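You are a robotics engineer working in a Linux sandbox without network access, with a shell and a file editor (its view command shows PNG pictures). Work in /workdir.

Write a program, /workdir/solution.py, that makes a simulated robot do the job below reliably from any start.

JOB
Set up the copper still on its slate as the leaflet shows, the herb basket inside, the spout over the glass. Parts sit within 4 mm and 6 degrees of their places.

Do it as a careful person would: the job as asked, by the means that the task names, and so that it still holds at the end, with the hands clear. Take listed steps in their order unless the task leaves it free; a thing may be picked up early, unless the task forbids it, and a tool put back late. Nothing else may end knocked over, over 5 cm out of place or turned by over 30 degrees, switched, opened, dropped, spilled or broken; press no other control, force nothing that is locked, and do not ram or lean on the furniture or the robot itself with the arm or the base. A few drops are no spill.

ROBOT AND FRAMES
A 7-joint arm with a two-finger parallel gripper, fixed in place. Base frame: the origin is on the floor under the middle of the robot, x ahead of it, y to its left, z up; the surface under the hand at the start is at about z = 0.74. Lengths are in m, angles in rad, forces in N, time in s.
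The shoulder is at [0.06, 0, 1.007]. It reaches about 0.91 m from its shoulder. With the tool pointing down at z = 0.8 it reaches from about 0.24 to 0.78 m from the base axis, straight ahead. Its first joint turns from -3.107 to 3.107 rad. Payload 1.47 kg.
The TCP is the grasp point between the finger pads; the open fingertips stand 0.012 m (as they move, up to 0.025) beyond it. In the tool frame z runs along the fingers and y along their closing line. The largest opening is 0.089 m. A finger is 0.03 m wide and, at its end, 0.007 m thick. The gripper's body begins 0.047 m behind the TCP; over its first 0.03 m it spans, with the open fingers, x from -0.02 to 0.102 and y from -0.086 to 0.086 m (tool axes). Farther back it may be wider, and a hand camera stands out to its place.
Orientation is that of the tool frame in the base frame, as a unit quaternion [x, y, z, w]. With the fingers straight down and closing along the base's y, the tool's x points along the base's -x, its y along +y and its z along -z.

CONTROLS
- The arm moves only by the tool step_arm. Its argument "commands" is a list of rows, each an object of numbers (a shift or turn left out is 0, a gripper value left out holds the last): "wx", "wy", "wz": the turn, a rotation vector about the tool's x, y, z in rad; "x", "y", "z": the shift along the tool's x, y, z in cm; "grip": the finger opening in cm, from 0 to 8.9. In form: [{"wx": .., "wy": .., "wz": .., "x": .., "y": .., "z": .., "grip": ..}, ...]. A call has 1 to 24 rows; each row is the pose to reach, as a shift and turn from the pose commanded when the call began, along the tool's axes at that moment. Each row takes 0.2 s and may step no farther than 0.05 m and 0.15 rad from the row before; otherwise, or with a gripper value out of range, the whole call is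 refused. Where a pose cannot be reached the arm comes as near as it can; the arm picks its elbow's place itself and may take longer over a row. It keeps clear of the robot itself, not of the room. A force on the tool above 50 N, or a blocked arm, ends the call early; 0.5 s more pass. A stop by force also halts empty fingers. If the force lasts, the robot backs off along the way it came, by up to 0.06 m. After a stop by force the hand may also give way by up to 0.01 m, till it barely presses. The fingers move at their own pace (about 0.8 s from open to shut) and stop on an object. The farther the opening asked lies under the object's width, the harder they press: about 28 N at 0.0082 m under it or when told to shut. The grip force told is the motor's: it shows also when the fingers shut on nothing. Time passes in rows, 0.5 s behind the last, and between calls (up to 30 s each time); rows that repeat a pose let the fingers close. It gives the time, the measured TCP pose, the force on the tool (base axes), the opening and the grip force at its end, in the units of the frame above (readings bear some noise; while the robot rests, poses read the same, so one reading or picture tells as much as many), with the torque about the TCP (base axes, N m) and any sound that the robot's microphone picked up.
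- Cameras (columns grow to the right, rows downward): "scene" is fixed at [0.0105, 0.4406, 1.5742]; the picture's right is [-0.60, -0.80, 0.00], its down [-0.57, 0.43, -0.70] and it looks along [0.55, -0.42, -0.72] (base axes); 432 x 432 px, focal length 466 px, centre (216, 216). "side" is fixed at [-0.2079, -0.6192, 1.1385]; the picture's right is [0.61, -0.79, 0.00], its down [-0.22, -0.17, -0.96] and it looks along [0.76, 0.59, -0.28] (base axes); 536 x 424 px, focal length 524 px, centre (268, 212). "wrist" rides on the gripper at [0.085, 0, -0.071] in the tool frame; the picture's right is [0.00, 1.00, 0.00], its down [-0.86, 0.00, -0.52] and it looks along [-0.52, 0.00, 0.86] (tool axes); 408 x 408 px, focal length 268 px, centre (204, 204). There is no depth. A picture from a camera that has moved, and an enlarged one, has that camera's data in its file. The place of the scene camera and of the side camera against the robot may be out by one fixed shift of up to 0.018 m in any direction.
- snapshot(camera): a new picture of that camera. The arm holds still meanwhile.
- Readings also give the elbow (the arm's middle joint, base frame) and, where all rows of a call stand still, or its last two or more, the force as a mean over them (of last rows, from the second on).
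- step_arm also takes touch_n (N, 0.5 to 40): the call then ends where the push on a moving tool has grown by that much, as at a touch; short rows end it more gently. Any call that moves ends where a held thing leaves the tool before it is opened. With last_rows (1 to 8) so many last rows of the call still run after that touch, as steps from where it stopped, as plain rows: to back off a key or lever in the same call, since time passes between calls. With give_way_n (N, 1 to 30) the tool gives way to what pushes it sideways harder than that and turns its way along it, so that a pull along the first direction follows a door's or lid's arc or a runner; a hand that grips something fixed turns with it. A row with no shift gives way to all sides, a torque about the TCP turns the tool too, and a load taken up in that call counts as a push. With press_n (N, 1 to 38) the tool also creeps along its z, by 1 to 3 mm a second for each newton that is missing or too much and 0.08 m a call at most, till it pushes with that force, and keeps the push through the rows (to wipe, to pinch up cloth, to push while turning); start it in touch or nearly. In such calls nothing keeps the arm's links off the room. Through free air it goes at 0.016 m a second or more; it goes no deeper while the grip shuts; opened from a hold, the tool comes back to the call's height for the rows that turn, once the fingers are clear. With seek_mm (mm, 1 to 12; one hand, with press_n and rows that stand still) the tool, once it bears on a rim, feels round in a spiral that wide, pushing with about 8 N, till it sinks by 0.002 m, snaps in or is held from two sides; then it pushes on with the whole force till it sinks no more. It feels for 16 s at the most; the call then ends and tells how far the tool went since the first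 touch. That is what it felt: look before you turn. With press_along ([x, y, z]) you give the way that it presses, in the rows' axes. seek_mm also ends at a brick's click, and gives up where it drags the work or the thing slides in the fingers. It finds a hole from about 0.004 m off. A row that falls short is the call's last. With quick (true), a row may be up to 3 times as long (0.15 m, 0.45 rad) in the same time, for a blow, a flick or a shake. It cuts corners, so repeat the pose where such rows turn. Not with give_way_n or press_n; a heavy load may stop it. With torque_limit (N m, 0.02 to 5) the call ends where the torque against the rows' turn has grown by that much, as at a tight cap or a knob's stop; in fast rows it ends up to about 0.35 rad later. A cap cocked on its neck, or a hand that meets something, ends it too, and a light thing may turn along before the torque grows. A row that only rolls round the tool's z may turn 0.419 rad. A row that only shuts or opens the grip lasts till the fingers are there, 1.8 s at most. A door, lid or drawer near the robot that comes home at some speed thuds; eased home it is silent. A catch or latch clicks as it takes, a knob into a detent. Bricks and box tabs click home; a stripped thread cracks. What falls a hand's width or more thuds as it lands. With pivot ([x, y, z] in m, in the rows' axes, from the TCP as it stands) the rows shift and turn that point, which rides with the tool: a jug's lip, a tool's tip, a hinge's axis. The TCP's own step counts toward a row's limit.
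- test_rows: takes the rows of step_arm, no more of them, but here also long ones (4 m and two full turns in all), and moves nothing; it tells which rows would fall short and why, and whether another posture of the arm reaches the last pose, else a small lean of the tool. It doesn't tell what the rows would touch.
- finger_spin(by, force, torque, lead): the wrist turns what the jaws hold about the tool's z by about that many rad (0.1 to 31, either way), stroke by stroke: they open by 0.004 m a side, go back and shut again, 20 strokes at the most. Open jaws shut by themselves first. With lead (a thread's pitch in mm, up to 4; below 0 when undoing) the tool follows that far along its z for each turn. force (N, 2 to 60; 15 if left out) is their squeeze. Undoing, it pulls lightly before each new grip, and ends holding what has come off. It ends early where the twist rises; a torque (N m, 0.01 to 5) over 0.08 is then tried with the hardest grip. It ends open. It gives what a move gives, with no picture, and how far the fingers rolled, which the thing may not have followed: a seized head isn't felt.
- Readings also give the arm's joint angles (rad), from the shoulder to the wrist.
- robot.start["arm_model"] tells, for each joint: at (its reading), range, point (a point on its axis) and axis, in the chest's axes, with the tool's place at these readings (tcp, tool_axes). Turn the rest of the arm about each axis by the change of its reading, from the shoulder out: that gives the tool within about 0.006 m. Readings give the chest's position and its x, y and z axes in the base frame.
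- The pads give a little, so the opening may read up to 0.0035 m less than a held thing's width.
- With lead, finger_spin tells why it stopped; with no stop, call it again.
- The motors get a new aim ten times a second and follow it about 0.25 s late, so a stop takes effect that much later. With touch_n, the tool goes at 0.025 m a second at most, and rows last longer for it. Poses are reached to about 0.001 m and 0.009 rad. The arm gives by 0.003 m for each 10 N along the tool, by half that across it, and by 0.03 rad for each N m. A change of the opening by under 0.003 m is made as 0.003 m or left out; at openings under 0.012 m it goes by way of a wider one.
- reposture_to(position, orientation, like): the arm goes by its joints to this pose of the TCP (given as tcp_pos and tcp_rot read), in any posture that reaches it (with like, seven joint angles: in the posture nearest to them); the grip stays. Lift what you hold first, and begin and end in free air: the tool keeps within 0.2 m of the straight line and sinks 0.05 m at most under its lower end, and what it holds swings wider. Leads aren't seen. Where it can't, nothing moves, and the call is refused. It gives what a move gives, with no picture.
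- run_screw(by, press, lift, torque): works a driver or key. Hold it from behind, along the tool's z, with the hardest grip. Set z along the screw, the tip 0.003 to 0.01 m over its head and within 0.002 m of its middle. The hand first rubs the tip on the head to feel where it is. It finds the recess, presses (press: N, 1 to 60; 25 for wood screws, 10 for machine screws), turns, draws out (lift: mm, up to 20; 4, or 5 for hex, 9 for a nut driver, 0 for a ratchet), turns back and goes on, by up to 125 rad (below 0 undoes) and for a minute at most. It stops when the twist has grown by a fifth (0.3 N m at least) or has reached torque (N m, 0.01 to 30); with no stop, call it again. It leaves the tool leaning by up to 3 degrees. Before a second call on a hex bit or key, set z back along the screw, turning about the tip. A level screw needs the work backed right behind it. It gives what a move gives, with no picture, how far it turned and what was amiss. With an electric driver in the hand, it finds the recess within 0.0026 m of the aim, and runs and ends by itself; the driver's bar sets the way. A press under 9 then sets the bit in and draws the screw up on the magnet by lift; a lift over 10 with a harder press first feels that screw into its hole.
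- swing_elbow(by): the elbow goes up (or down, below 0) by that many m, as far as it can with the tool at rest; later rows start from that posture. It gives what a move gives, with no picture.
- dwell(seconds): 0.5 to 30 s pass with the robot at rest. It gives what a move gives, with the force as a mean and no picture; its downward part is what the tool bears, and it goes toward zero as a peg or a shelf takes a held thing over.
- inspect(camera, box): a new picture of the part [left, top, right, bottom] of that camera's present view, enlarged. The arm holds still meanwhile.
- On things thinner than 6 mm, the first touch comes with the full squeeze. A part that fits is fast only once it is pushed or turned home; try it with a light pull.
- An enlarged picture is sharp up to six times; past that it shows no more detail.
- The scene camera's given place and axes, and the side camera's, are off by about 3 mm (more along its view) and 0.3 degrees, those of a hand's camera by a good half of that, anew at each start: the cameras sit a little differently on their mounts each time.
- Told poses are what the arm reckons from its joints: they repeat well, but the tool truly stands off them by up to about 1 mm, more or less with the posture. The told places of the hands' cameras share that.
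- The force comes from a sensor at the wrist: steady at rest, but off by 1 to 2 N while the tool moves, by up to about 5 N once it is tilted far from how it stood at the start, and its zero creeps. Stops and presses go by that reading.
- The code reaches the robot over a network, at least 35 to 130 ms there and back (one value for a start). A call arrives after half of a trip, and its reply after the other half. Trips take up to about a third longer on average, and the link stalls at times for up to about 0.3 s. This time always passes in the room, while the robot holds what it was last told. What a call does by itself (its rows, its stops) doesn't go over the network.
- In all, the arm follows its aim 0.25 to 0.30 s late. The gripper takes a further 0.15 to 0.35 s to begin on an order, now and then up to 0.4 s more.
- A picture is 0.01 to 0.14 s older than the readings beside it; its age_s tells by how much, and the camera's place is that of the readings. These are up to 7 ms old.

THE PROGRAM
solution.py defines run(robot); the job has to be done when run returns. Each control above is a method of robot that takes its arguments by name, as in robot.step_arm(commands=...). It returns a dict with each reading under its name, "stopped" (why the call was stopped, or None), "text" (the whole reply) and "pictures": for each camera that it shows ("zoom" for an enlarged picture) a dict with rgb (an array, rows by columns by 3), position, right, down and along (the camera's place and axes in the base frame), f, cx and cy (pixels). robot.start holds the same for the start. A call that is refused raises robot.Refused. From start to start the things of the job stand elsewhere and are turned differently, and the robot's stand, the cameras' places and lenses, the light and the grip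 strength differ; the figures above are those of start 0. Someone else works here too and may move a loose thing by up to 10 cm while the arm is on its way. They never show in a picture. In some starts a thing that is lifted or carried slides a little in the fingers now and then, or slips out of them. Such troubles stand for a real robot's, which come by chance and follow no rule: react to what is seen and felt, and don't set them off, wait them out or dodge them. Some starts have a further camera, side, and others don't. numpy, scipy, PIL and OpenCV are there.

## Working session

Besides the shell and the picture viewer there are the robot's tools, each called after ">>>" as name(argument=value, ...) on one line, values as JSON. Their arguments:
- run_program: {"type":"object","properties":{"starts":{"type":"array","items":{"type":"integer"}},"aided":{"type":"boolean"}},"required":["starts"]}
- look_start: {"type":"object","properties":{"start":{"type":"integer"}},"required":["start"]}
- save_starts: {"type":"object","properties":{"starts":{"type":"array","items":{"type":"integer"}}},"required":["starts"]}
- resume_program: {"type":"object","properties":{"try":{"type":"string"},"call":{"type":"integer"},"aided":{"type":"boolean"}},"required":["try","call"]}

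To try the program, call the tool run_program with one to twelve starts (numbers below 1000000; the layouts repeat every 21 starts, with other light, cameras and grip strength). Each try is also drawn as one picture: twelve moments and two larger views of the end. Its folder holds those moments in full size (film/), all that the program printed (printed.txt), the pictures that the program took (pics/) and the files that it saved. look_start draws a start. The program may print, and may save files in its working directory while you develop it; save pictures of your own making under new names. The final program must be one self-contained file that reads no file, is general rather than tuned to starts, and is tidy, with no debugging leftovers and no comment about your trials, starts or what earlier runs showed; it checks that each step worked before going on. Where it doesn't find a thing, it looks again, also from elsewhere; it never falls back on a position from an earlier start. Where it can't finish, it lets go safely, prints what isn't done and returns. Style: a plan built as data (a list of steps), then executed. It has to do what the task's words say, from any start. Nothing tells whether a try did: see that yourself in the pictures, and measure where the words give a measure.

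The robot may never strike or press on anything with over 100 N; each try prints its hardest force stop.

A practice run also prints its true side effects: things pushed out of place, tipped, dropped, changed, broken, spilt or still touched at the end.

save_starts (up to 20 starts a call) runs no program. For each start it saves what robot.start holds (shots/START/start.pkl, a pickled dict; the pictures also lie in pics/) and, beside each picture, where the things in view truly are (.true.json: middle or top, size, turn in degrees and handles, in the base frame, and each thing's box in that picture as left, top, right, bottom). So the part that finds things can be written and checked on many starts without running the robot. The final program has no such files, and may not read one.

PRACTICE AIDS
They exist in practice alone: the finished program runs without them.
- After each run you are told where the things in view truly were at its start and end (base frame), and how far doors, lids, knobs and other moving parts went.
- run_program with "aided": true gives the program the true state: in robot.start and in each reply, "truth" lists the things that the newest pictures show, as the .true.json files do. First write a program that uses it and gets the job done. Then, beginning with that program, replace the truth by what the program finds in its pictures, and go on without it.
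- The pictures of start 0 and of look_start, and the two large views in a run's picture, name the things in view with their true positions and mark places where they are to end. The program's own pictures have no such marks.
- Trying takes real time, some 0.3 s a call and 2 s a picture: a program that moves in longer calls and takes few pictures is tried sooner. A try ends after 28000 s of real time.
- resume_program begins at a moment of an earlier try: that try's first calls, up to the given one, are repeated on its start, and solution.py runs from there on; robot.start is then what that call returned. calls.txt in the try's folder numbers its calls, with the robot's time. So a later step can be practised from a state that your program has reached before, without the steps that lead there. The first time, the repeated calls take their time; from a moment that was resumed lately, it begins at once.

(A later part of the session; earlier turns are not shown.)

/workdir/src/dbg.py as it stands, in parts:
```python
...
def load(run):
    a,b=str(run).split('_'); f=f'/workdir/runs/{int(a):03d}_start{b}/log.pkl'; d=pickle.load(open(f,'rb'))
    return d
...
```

View /workdir/start0/pics/000_scene.png

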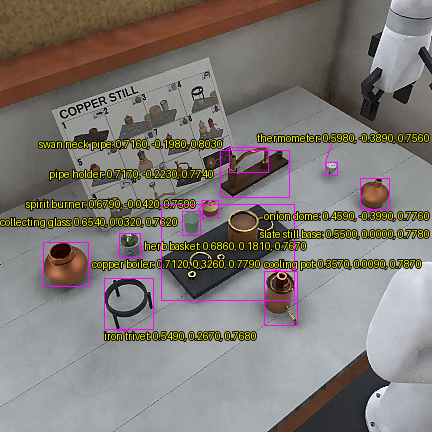

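```bash
cd /workdir; cat > /tmp/l.py <<'E'
import json,glob,numpy as np
for s in range(20):
    seen={}
    for f in glob.glob(f'shots/{s}/pics/*.true.json'):
        for t in json.load(open(f))['things']: seen[t['name']]=t
    print(s, len(glob.glob(f'shots/{s}/pics/*.true.json')),' '.join('%s(%.2f,%.2f)'%(k.split()[-1][:4],*v['centre'][:2]) for k,v in sorted(seen.items())))
E
python /tmp/l.py; cat runs/009_start0/printed.txt | head -120; cat runs/009_start0/calls.txt | head -30
```

```text
0 3 glas(0.65,0.03) pot(0.36,0.01) boil(0.71,0.33) bask(0.69,0.18) triv(0.55,0.27) dome(0.46,-0.40) hold(0.72,-0.22) base(0.55,0.00) burn(0.68,-0.04) pipe(0.72,-0.20) ther(0.60,-0.39)
1 3 glas(0.83,-0.30) pot(0.69,-0.11) boil(0.68,0.17) bask(0.66,0.39) triv(0.51,0.18) dome(0.70,-0.54) base(0.55,-0.05) burn(0.39,-0.16) pipe(0.64,-0.31) ther(0.48,-0.41)
2 3 glas(0.68,0.24) pot(0.57,-0.10) boil(0.64,0.39) bask(0.38,0.42) triv(0.48,0.54) dome(0.31,0.07) hold(0.67,-0.15) base(0.55,0.15) burn(0.40,0.17) pipe(0.67,-0.13) ther(0.70,-0.15)
3 3 glas(0.57,-0.30) pot(0.35,0.01) boil(0.72,0.48) bask(0.62,0.34) triv(0.43,0.42) dome(0.49,-0.19) burn(0.70,0.20) pipe(0.67,-0.05) ther(0.59,-0.09)
4 3 glas(0.79,-0.24) pot(0.35,0.11) boil(0.65,0.34) leaf(0.84,0.07) bask(0.44,0.28) triv(0.52,0.49) dome(0.47,-0.20) hold(0.58,-0.22) base(0.55,0.05) burn(0.36,0.28) pipe(0.57,-0.20) ther(0.58,-0.38)
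5 3 glas(0.76,-0.21) pot(0.41,-0.13) boil(0.68,0.30) bask(0.65,0.46) triv(0.44,0.45) dome(0.57,-0.39) hold(0.67,-0.14) base(0.55,0.10) burn(0.45,0.30) pipe(0.67,-0.11) ther(0.54,-0.30)
6 3 glas(0.53,-0.29) pot(0.41,-0.44) boil(0.40,0.13) leaf(0.85,-0.16) bask(0.69,0.06) triv(0.60,0.20) dome(0.60,-0.52) hold(0.69,-0.24) base(0.55,-0.05) burn(0.44,0.31) pipe(0.69,-0.22) ther(0.50,-0.38)
7 3 glas(0.73,0.05) pot(0.40,-0.21) boil(0.69,0.34) bask(0.57,0.40) triv(0.47,0.33) dome(0.64,-0.39) hold(0.70,-0.22) base(0.60,0.05) burn(0.74,0.20) pipe(0.69,-0.19) ther(0.48,-0.11)
8 3 glas(0.68,-0.01) pot(0.47,-0.19) boil(0.39,0.26) bask(0.66,0.28) triv(0.50,0.42) dome(0.67,-0.40) base(0.55,0.05) burn(0.64,0.37) pipe(0.68,-0.18) ther(0.62,-0.29)
9 3 glas(0.67,-0.04) pot(0.43,-0.29) boil(0.68,0.40) bask(0.33,0.20) triv(0.53,0.34) dome(0.50,-0.41) hold(0.67,-0.21) base(0.55,0.00) burn(0.36,0.36) pipe(0.67,-0.19) ther(0.58,-0.35)
10 3 glas(0.33,-0.30) pot(0.52,-0.60) boil(0.50,0.07) bask(0.71,0.30) triv(0.48,0.26) dome(0.51,-0.46) base(0.55,-0.15) burn(0.42,-0.09) pipe(0.63,-0.47) ther(0.65,-0.39)
11 3 glas(0.39,0.02) pot(0.57,-0.18) boil(0.54,0.28) bask(0.65,0.39) triv(0.34,0.42) dome(0.36,-0.20) burn(0.65,0.25) pipe(0.69,-0.23) ther(0.48,-0.30)
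12 3 glas(0.57,-0.39) pot(0.55,-0.25) boil(0.54,0.31) bask(0.67,0.30) triv(0.45,0.49) dome(0.70,-0.34) hold(0.70,-0.14) base(0.55,0.05) burn(0.71,0.09) pipe(0.70,-0.11) ther(0.57,-0.14)
13 3 glas(0.71,-0.01) pot(0.39,-0.04) boil(0.65,0.29) bask(0.62,0.42) triv(0.45,0.28) dome(0.46,-0.23) hold(0.59,-0.27) base(0.55,0.05) burn(0.69,0.16) pipe(0.58,-0.24) ther(0.72,-0.18)
14 3 glas(0.78,-0.46) pot(0.40,-0.24) boil(0.61,0.18) bask(0.78,0.23) triv(0.58,0.35) dome(0.46,-0.44) base(0.55,-0.05) burn(0.47,0.25) pipe(0.66,-0.34) ther(0.58,-0.47)
15 3 glas(0.58,-0.24) pot(0.73,0.03) boil(0.77,0.34) bask(0.62,0.42) triv(0.51,0.36) dome(0.54,-0.36) base(0.60,0.05) burn(0.74,0.20) pipe(0.74,-0.22) ther(0.71,-0.09)
16 3 glas(0.69,0.12) pot(0.56,-0.36) boil(0.64,0.37) bask(0.51,0.49) triv(0.36,0.45) dome(0.39,-0.12) hold(0.65,-0.18) base(0.55,0.10) burn(0.67,0.23) pipe(0.66,-0.15) ther(0.71,-0.36)
17 3 glas(0.74,-0.18) pot(0.85,-0.18) boil(0.71,0.47) bask(0.67,0.19) triv(0.36,0.30) dome(0.33,0.03) hold(0.65,-0.22) base(0.55,0.05) burn(0.68,0.10) pipe(0.66,-0.20) ther(0.60,-0.38)
18 3 glas(0.45,-0.01) pot(0.61,-0.21) boil(0.62,0.30) bask(0.80,0.34) triv(0.58,0.43) dome(0.52,-0.31) base(0.65,0.05) burn(0.53,0.07) pipe(0.77,-0.17) ther(0.54,-0.16)
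19 3 glas(0.47,-0.36) pot(0.37,-0.06) boil(0.65,0.20) bask(0.37,0.04) triv(0.39,0.18) dome(0.56,-0.28) base(0.55,-0.05) burn(0.67,0.01) pipe(0.68,-0.31) ther(0.66,-0.16)
missing set()
 24 measure   slate        0.77 d [-1.2  -0.61  0.  ] r [0.   0.   0.04] err [-1.2  -0.61  0.  ] yaw 0.0 tilt 0.0/0
 27 measure   slate        0.76 d [ 1.22 -0.5   0.  ] r [0.   0.   0.11] err [ 0.01 -1.11  0.  ] yaw 0.1 tilt 0.0/0
 30 measure   slate        0.75 d [1.35 1.09 0.  ] r [ 0.    0.   -0.08] err [ 1.36 -0.03  0.  ] yaw 0.1 tilt 0.0/0
 33 measure   slate        0.78 d [-1.26  1.68  0.  ] r [0.   0.   0.07] err [0.1  1.65 0.  ] yaw 0.1 tilt 0.0/0
 33 calibrate slate        0.82 [ 0.31  0.35 -0.89] [-0.15 -0.21 -0.04]
 37 measure   burner       0.83 d [0.22 0.2  0.  ] r [ 0.  0. -0.] err [0.22 0.2  0.  ] yaw 0.0 tilt 0.0/0
 43 gripped   burner       39.60 station [-3.89  0.62  0.78 -4.71 -0.22 -0.13]
 46 load      burner       0.85 d [-0.04  0.34  0.39] r [ 0.01 -0.24  0.  ] err [ 0.03 -0.43 -0.79] yaw -0.0 tilt 0.2/0
 49 measure   slate        0.78 d [0.5  0.21 0.  ] r [0.   0.   0.05] err [0.36 0.34 0.  ] yaw 0.1 tilt 0.0/0
 51 load      burner       0.84 d [-0.03  0.04  0.05] r [-0.06 -0.   -0.  ] err [ 0.21 -0.21  0.25] yaw -0.0 tilt 0.2/0
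 54 load      burner       0.85 d [ 0.26  0.01 -0.25] r [-0.02  0.04  0.  ] err [0.37 0.32 0.  ] yaw -0.0 tilt 0.2/0
 54 measure   slate        0.68 d [-0.04 -0.17  0.  ] r [0.   0.   0.01] err [0.32 0.17 0.  ] yaw 0.1 tilt 0.0/0
 58 lowered   burner       -0.10 stopped in row 13: the force on the tool changed by as much as was asked; the commanded pose now lies on the row's line, as far along as the tool got
 62 measure   burner       0.85 d [-0.78 -0.54  0.  ] r [0. 0. 0.] err [ 0.38 -0.36  0.  ] yaw -0.0 tilt 0.0/0
 66 measure   glass        0.69 d [ 0.13 -0.35  0.  ] r [0. 0. 0.] err [ 0.13 -0.35  0.  ] yaw -0.0 tilt 0.0/0
 72 gripped   glass        39.60 station [ 3.07  0.59  0.79  2.89  0.33 -0.36]
 75 load      glass        0.62 d [ 0.59 -0.24 -0.16] r [ 0.01  0.12 -0.1 ] err [ 0.69  0.24 -0.14] yaw 0.0 tilt 0.0/0
 78 measure   slate+       0.86 d [ 0.05 -0.25  0.  ] r [ 0.    0.   -0.17] err [ 0.37 -0.08  0.  ] yaw -0.1 tilt 0.0/0
 80 load      glass        0.68 d [-0.12 -0.05  0.15] r [ 0.03 -0.07  0.  ] err [ 0.49 -0.17 -0.18] yaw -0.0 tilt 0.2/0
 83 load      glass        0.70 d [ 0.18 -0.04 -0.31] r [ 0.01  0.03 -0.01] err [ 0.22 -0.29  0.63] yaw -0.0 tilt 0.3/0
 83 measure   slate        0.73 d [-0.11 -0.06  0.  ] r [0. 0. 0.] err [ 0.26 -0.14  0.  ] yaw -0.1 tilt 0.0/0
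 87 lowered   glass        0.43 stopped in row 13: the force on the tool changed by as much as was asked; the commanded pose now lies on the row's line, as far along as the tool got
 91 measure   glass        0.81 d [-0.12  0.53  0.  ] r [0. 0. 0.] err [0.03 0.4  0.  ] yaw 0.0 tilt 0.0/0
 95 measure   trivet       0.76 d [ 0.53 -0.34  0.  ] r [ 0.    0.   -0.07] err [ 0.53 -0.34  0.  ] yaw -0.1 tilt 0.0/0
101 gripped   trivet       85.00 station [ 28.74   0.55   0.8  -27.48   0.     0.11]
104 load      trivet       0.71 d [0.12 0.1  0.35] r [-0.01 -0.06  0.03] err [ 0.64  0.37 -0.55] yaw -0.1 tilt 0.1/0
107 measure   slate+       0.81 d [-0.12  0.46  0.  ] r [0.   0.   0.12] err [0.13 0.33 0.  ] yaw 0.1 tilt 0.0/0
109 load      trivet       0.66 d [ 0.   -0.04 -0.04] r [ 0.02 -0.04  0.  ] err [ 0.66  0.43 -0.5 ] yaw -0.4 tilt 0.0/0
112 load      trivet       0.64 d [ 0.06  0.04 -0.03] r [-0.03  0.01  0.02] err [-0.08  0.19 -0.27] yaw 0.1 tilt 0.0/0
112 measure   slate        0.79 d [-0.06 -0.16  0.  ] r [ 0.    0.   -0.05] err [0.07 0.17 0.  ] yaw 0.0 tilt 0.0/0
116 lowered   trivet       -0.27 stopped in row 18: the force on the tool changed by as much as was asked; the commanded pose now lies on the row's line, as far along as the tool got
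120 measure   trivet       0.66 d [-0.6  -0.25  0.  ] r [0.   0.   0.07] err [-0.24 -0.08  0.  ] yaw 0.1 tilt 0.0/0
124 measure   boiler       0.72 d [ 0.3 -0.1  0. ] r [ 0.  0. -0.] err [ 0.3 -0.1  0. ] yaw -0.0 tilt 0.0/0
130 gripped   boiler       49.70 station [ 26.46   0.73   0.83   6.09   0.09 -14.87]
133 load      boiler       0.72 d [0.05 1.2  0.81] r [-0.27  0.15  0.01] err [ 0.21 -0.19 -0.47] yaw -0.0 tilt 0.2/0
136 measure   slate+       0.81 d [0.2  0.56 0.  ] r [0.   0.   0.03] err [0.27 0.73 0.  ] yaw 0.0 tilt 0.0/0
138 load      boiler       0.75 d [0.52 0.1  0.09] r [-0.03  0.42  0.  ] err [ 1.3  -0.18 -0.23] yaw 0.0 tilt 0.5/0
141 load      boiler       0.75 d [-0.04  0.01  0.02] r [-0.01 -0.02 -0.  ] err [ 0.73 -0.51 -0.07] yaw -0.0 tilt 0.1/1
141 measure   trivet       0.79 d [ 0.02 -0.46  0.  ] r [ 0.    0.   -0.01] err [-0.07  0.02  0.  ] yaw 0.1 tilt 0.0/0
145 lowered   boiler       -0.47 stopped in row 19: the force on the tool changed by as much as was asked; the commanded pose now lies on the row's line, as far along as the tool got
149 measure   boiler       0.67 d [0.46 0.03 0.  ] r [ 0.  0. -0.] err [0.09 0.05 0.  ] yaw 0.0 tilt 0.0/0
153 measure   basket       0.82 d [ 0.54 -0.43  0.  ] r [0. 0. 0.] err [ 0.54 -0.43  0.  ] yaw -0.0 tilt 0.0/0
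159 gripped   basket       11.90 station [16.11  0.65  0.81 -1.05 -0.17  0.48]
162 load      basket       0.76 d [-0.56 -0.23  0.4 ] r [-0.02 -0.52 -0.15] err [-0.46 -0.36 -0.  ] yaw 0.0 tilt 0.5/0
165 measure   slate+       0.74 d [-0.58 -0.28  0.  ] r [ 0.    0.   -0.11] err [-0.3   0.45  0.  ] yaw -0.1 tilt 0.0/0
167 load      basket       0.79 d [ 0.34 -0.   -0.14] r [-0.01  0.32  0.  ] err [-0.34  0.07  0.63] yaw 0.0 tilt 0.3/1
170 load      basket       0.82 d [ 0.01  0.02 -0.03] r [-0.01  0.    0.  ] err [-0.03 -0.05  0.06] yaw 0.0 tilt 0.3/1
170 measure   boiler       0.72 d [0.43 0.38 0.  ] r [0. 0. 0.] err [0.1  0.15 0.  ] yaw 0.0 tilt 0.0/0
175 lowered   basket       -0.24 stopped in row 17: the force on the tool changed by as much as was asked; the commanded pose now lies on the row's line, as far along as the tool got
179 measure   basket       0.84 d [0.17 0.17 0.  ] r [ 0.  0. -0.] err [0.27 0.32 0.  ] yaw 0.0 tilt 0.0/0
183 measure   dome         0.72 d [-0.2  0.2  0. ] r [0. 0. 0.] err [-0.2  0.2  0. ] yaw -0.0 tilt 0.0/0
189 gripped   dome         7.20 station [-45.06   0.56   0.82   6.05  -0.25   0.03]
MISHAP dome the fingers missed the dome [ 0.46 -0.4   0.82] 0.0072
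{'name': 'onion dome', 'centre': [0.543, -0.423, 0.776], 'size': [0.072, 0.072, 0.072], 'yaw': -52.0, 'tilt': 0, 'foot_top_z': [0.74, 0.812]}
201 measure   dome         0.74 d [ 0.51 -0.16  0.  ] r [0. 0. 0.] err [ 0.51 -0.16  0.  ] yaw -0.0 tilt 0.0/0
207 gripped   dome         18.70 station [-41.2    0.64   0.82   4.11   0.25  -0.04]
210 load      dome         0.77 d [-0.04  0.07  0.6 ] r [-0.07  0.02  0.  ] err [-0.37  0.22 -0.7 ] yaw -0.0 tilt 0.1/0
214 measure   slate+       0.74 d [-0.03 -0.02  0.  ] r [0.   0.   0.08] err [-0.33  0.43  0.  ] yaw 0.0 tilt 0.0/0
216 load      dome         0.79 d [ 0.08 -0.03 -0.07] r [ 0.02  0.02 -0.  ] err [0.12 0.36 0.17] yaw -0.0 tilt 0.2/0
219 load      dome         0.78 d [ 0.05  0.01 -0.  ] r [ 0.01  0.04 -0.  ] err [-0.03  0.67  0.28] yaw 0.0 tilt 0.3/0
219 measure   boiler       0.73 d [-0.08  0.23  0.  ] r [ 0.  0. -0.] err [-0.12  0.36  0.  ] yaw -0.0 tilt 0.0/0
224 lowered   dome         -0.52 stopped in row 16: the force on the tool changed by as much as was asked; the commanded pose now lies on the row's line, as far along as the tool got
228 measure   dome         0.75 d [ 0.13 -0.    0.  ] r [ 0.  0. -0.] err [0.01 0.36 0.  ] yaw 0.0 tilt 0.0/0
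232 measure   pot          0.68 d [0.11 0.36 0.  ] r [0.   0.   2.68] err [0.11 0.36 0.  ] yaw 2.7 tilt 0.0/0
238 gripped   pot          55.10 station [  1.35   0.32   0.82 -35.53   0.36  -0.01]
241 load      pot          0.78 d [-0.14 -0.23  0.27] r [-0.07 -0.24 -0.03] err [ 0.32  0.43 -0.37] yaw 2.7 tilt 0.3/0
244 measure   slate+       0.78 d [ 0.43 -0.47  0.  ] r [ 0.    0.   -0.04] err [ 0.1  -0.04  0.  ] yaw -0.0 tilt 0.0/0
246 load      pot          0.76 d [ 0.12 -0.01  0.  ] r [-0.01  0.07 -0.  ] err [-0.06  0.98 -0.37] yaw 2.8 tilt 0.2/0
249 load      pot          0.78 d [ 0.06  0.   -0.  ] r [ 0.    0.04 -0.  ] err [ 0.07  0.23 -0.47] yaw 2.8 tilt 0.2/0
249 measure   slate        0.83 d [-0.25  0.16  0.  ] r [0.   0.   0.05] err [-0.15  0.12  0.  ] yaw 0.0 tilt 0.0/0
253 lowered   pot          -0.27 stopped in row 17: the force on the tool changed by as much as was asked; the commanded pose now lies on the row's line, as far along as the tool got
257 measure   pot          0.67 d [-0.01 -0.27  0.  ] r [0.   0.   1.12] err [-0.09  0.88  0.  ] yaw 4.1 tilt 0.0/0
262 measure   pipe         0.83 d [-0.75 -0.27  0.  ] r [0.  0.  0.4] err [-0.75 -0.27  0.  ] yaw 0.4 tilt 0.0/0
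268 gripped   pipe         10.10 station [-16.47   0.68   0.85 -70.53   0.16  -0.  ]
271 load      pipe         0.78 d [0.64 0.15 0.18] r [-0.55  0.58  0.24] err [-1.43 -0.83 -0.67] yaw 0.2 tilt 0.9/1
274 measure   slate+       0.76 d [-0.09  0.34  0.  ] r [0.   0.   0.03] err [-0.25  0.46  0.  ] yaw 0.1 tilt 0.0/0
276 load      pipe         0.72 d [ 0.68  0.1  -0.34] r [-0.1   0.03  0.01] err [-0.08 -0.72  0.85] yaw -0.2 tilt 0.2/1
279 load      pipe         0.75 d [0.   0.26 0.11] r [-0.26  0.14 -0.01] err [-0.42 -0.55  2.11] yaw -0.3 tilt 0.1/1
279 measure   dome         0.66 d [-0.42 -0.34  0.  ] r [ 0.  0. -0.] err [-0.06 -0.11  0.  ] yaw 0.0 tilt 0.0/0
279 measure   pot          0.82 d [-0.26 -0.66  0.  ] r [0. 0. 0.] err [-0.42  0.56  0.  ] yaw 4.2 tilt 0.0/0
283 lowered   pipe         1.17 stopped in row 21: the force on the tool changed by as much as was asked; the commanded pose now lies on the row's line, as far along as the tool got
287 measure   pipe         0.80 d [-0.02 -0.03  0.  ] r [ 0.    0.   -0.08] err [ 0.92 -0.32  0.  ] yaw -0.3 tilt 0.0/0
291 measure   thermometer  0.73 d [0.11 0.15 0.  ] r [ 0.    0.   -0.06] err [0.11 0.15 0.  ] yaw -0.1 tilt 0.0/0
297 gripped   thermometer  29.90 station [-35.9    0.66   0.79  46.92   0.07  -0.47]
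300 load      thermometer  0.82 d [ 0.19 -0.18  0.22] r [ 0.18 -0.07 -0.04] err [-0.04  0.17 -0.62] yaw -0.0 tilt 0.2/1
304 measure   slate+       0.74 d [0.28 0.19 0.  ] r [0.   0.   0.33] err [0.03 0.65 0.  ] yaw 0.4 tilt 0.0/0
306 load      thermometer  0.77 d [-0.   -0.08  0.02] r [0.14 0.03 0.02] err [-0.54  0.19 -0.64] yaw 0.4 tilt 0.1/1
309 load      thermometer  0.79 d [ 0.   -0.04 -0.01] r [ 0.08 -0.01  0.03] err [ 0.1  -0.32 -0.12] yaw 0.4 tilt 0.2/1
309 measure   pipe         0.80 d [-0.3  -0.06  0.  ] r [ 0.  0. -0.] err [ 0.44 -0.19  0.  ] yaw 0.1 tilt 0.0/0
314 lowered   thermometer  -0.42 stopped in row 1: the force on the tool changed by as much as was asked; the commanded pose now lies on the row's line, as far along as the tool got
318 measure   thermometer  0.81 d [-0.06 -0.08  0.  ] r [ 0.    0.   -0.11] err [ 0.38 -0.26  0.  ] yaw 0.3 tilt 0.0/0
calls 323 cpu 34 sim 455
1 0.8 s step_arm
2 4.4 s reposture_to
3 5.2 s step_arm
4 6.2 s dwell
5 6.3 s snapshot
6 8.1 s step_arm
7 9.1 s dwell
8 9.2 s snapshot
9 11.0 s step_arm
10 12.0 s dwell
11 12.1 s snapshot
12 14.1 s step_arm
13 15.1 s dwell
14 15.2 s snapshot
15 17.0 s step_arm
16 18.0 s dwell
17 18.1 s snapshot
18 20.0 s step_arm
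19 21.0 s dwell
20 21.1 s snapshot
21 26.7 s step_arm
22 29.0 s step_arm
23 30.1 s dwell
24 30.1 s inspect
25 34.0 s step_arm
26 35.0 s dwell
27 35.1 s inspect
28 39.1 s step_arm
29 40.2 s dwell
30 40.2 s inspect
```

```bash
cd /workdir; cat > /tmp/l.py <<'E'
import pickle,numpy as np
for s in range(20):
    d=pickle.load(open(f'shots/{s}/start.pkl','rb'))
    print(s,d['tcp_pos'],d['tcp_rot'],np.round(d['joint angles'],2),list(d['pictures']),round(d['pictures']['wrist']['f']),d['pictures']['wrist']['rgb'].shape, d['chest position'])
print(d.keys()); print(d['arm_model'])
E
python /tmp/l.py; ls dev; sed -n 1,40p dev/mont.py
```

```text
0 [0.434, -0.2811, 1.0863] [0.0, 1.0, 0.0, 0.0] [-0.66 -0.04  0.02  1.74  0.    1.44  2.5 ] ['scene', 'wrist', 'side'] 268 (408, 408, 3) [0.0, -0.0, 1.007]
1 [0.2737, -0.2396, 1.0146] [0.0, 1.0, 0.0, 0.0] [-0.84 -0.54 -0.    2.4  -0.    1.28  2.3 ] ['scene', 'wrist', 'side'] 268 (408, 408, 3) [-0.0001, 0.0, 1.0071]
2 [0.436, 0.0458, 1.0777] [0.0, 1.0, 0.001, 0.001] [ 1.45 -0.73 -0.92  2.03 -0.56  1.6  -2.49] ['scene', 'wrist', 'side'] 268 (408, 408, 3) [-0.0, -0.0, 1.0068]
3 [0.208, 0.362, 0.9897] [0.0, 1.0, 0.0, 0.0] [ 1.11 -0.28  0.06  2.26  0.02  1.16 -1.98] ['scene', 'wrist', 'side'] 268 (408, 408, 3) [-0.0002, -0.0001, 1.007]
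4 [0.487, 0.0637, 1.0099] [0.0, 1.0, 0.0, 0.0] [ 1.62 -0.6  -1.2   2.05 -0.56  1.37 -2.53] ['scene', 'wrist', 'side'] 268 (408, 408, 3) [0.0, -0.0001, 1.0069]
5 [0.4029, -0.0062, 1.0707] [0.0, 1.0, 0.0, -0.001] [ 1.3  -0.89 -0.84  2.13 -0.62  1.68 -2.52] ['scene', 'wrist', 'side'] 268 (408, 408, 3) [0.0002, 0.0001, 1.0071]
6 [0.4584, -0.0651, 1.0099] [0.0, 1.0, 0.0, 0.0] [-1.68 -0.87  1.11  2.11  0.75  1.53  2.34] ['scene', 'wrist', 'side'] 268 (408, 408, 3) [-0.0001, 0.0002, 1.007]
7 [0.4692, -0.2552, 0.9912] [0.0, 1.0, -0.001, 0.001] [-0.43  0.03 -0.13  1.94  0.    1.17  2.58] ['scene', 'wrist', 'side'] 268 (408, 408, 3) [0.0, -0.0, 1.0071]
8 [0.3405, 0.2715, 1.003] [0.0, 1.0, 0.0, 0.0] [ 0.8  -0.29 -0.03  2.23 -0.01  1.2  -2.37] ['scene', 'wrist', 'side'] 268 (408, 408, 3) [0.0, 0.0001, 1.0069]
9 [0.4638, -0.2251, 1.0826] [-0.001, 1.0, 0.0, 0.0] [-0.54 -0.06  0.03  1.77  0.    1.43  2.63] ['scene', 'wrist', 'side'] 268 (408, 408, 3) [0.0001, 0.0, 1.0071]
10 [0.2443, -0.3146, 0.9942] [0.001, 1.0, 0.001, 0.0] [-1.03 -0.37 -0.01  2.33 -0.    1.18  2.1 ] ['scene', 'wrist', 'side'] 268 (408, 408, 3) [0.0, -0.0001, 1.007]
11 [0.2211, 0.313, 1.0269] [0.0, 1.0, -0.001, 0.0] [ 1.03 -0.43  0.05  2.28  0.02  1.29 -2.07] ['scene', 'wrist', 'side'] 268 (408, 408, 3) [0.0, 0.0001, 1.0071]
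12 [0.4432, -0.1341, 1.0566] [0.0, 1.0, 0.0, -0.001] [-1.8  -0.74  1.05  2.    0.62  1.57  2.25] ['scene', 'wrist', 'side'] 268 (408, 408, 3) [0.0, -0.0001, 1.0072]
13 [0.4117, -0.2111, 1.0838] [0.001, 1.0, -0.001, 0.001] [-0.7  -0.24  0.14  1.95  0.03  1.42  2.57] ['scene', 'wrist', 'side'] 268 (408, 408, 3) [0.0, 0.0, 1.007]
14 [0.4543, 0.09, 1.0904] [0.0, 1.0, 0.001, 0.0] [ 1.61 -0.63 -1.    1.92 -0.52  1.6  -2.44] ['scene', 'wrist', 'side'] 268 (408, 408, 3) [0.0, -0.0001, 1.0069]
15 [0.4552, 0.0827, 1.0223] [0.0, 1.0, 0.0, 0.0] [ 1.63 -0.74 -1.08  2.1  -0.64  1.47 -2.38] ['scene', 'wrist', 'side'] 268 (408, 408, 3) [0.0001, 0.0001, 1.0071]
16 [0.4181, -0.1988, 1.0252] [0.0, 1.0, 0.001, 0.0] [-0.67 -0.23  0.15  2.12  0.04  1.26  2.6 ] ['scene', 'wrist', 'side'] 268 (408, 408, 3) [-0.0001, 0.0001, 1.007]
17 [0.4477, -0.1182, 1.0603] [-0.001, 1.0, 0.0, 0.0] [-1.77 -0.75  1.04  1.99  0.63  1.58  2.28] ['scene', 'wrist', 'side'] 268 (408, 408, 3) [0.0001, -0.0, 1.0069]
18 [0.4482, 0.0829, 1.0773] [-0.001, 1.0, 0.0, 0.0] [ 1.54 -0.64 -0.97  1.98 -0.51  1.56 -2.46] ['scene', 'wrist', 'side'] 268 (408, 408, 3) [-0.0001, -0.0, 1.0069]
19 [0.382, 0.157, 1.072] [-0.001, 1.0, 0.0, 0.0] [ 1.1  -0.48 -0.5   2.13 -0.23  1.44 -2.47] ['scene', 'wrist', 'side'] 268 (408, 408, 3) [-0.0001, 0.0002, 1.007]
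dict_keys(['stopped', 'text', 'time', 'tcp_pos', 'tcp_rot', 'wrist_force', 'moment', 'width', 'gripper_force', 'joint angles', 'elbow', 'chest position', 'chest axes', 'pictures', 'arm_model'])
{'at': [1.1013, -0.48241, -0.503, 2.13332, -0.22724, 1.44094, -2.46545], 'range': [[-3.05433, 3.05433], [-2.02458, 2.05949], [-3.05433, 3.05433], [-0.05236, 3.15905], [-3.05433, 3.05433], [-1.65806, 3.10669], [-3.05433, 3.05433]], 'point': [[0.06, 0.0, 0.0], [0.06, 0.0, 0.0], [-0.0015, -0.1212, 0.2596], [0.0395, -0.0963, 0.2809], [0.3227, 0.109, 0.3117], [0.3227, 0.109, 0.3117], [0.382, 0.1567, 0.2148]], 'axis': [[0.0, 0.0, 1.0], [-0.8918, 0.4524, 0.0], [-0.2099, -0.4138, 0.8859], [-0.5881, 0.7773, 0.2237], [0.7727, 0.6216, -0.1286], [-0.6268, 0.7792, 0.0002], [0.0006, 0.0008, -1.0]], 'slides': [False, False, False, False, False, False, False], 'tcp': [0.382, 0.1568, 0.065], 'tool_axes': [[-1.0, -0.0013, -0.0006], [-0.0013, 1.0, 0.0008], [0.0006, 0.0008, -1.0]]}
G.json
__pycache__
ba.py
base0.py
dbg.py
geo.py
hand0.py
kin0.py
m1_shapes.py
m2_models.py
m3_vision.py
mont.py
mount0.pkl
rect.py
t1.py
t2.py
t3.py
t4.py
t5.py
t6.py
t7.py
t8.py
t9.py
import sys
from PIL import Image, ImageDraw
def mont(fs,out,cols=4,scale=1,labels=None):
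    ims=[Image.open(f).convert('RGB') if isinstance(f,str) else Image.fromarray(f) for f in fs]
    w=max(i.width for i in ims);h=max(i.height for i in ims)
    rows=(len(ims)+cols-1)//cols
    M=Image.new('RGB',(w*cols,h*rows))
    for k,i in enumerate(ims):
        M.paste(i,(k%cols*w,k//cols*h))
        if labels: ImageDraw.Draw(M).text((k%cols*w+3,k//cols*h+3),str(labels[k]),fill=(255,255,0))
    if scale!=1: M=M.resize((int(M.width*scale),int(M.height*scale)),Image.LANCZOS)
    M.save(out)
if __name__=='__main__':
    mont(sys.argv[4:],sys.argv[1],int(sys.argv[2]),float(sys.argv[3]),[f.split('/')[-1] for f in sys.argv[4:]])
```

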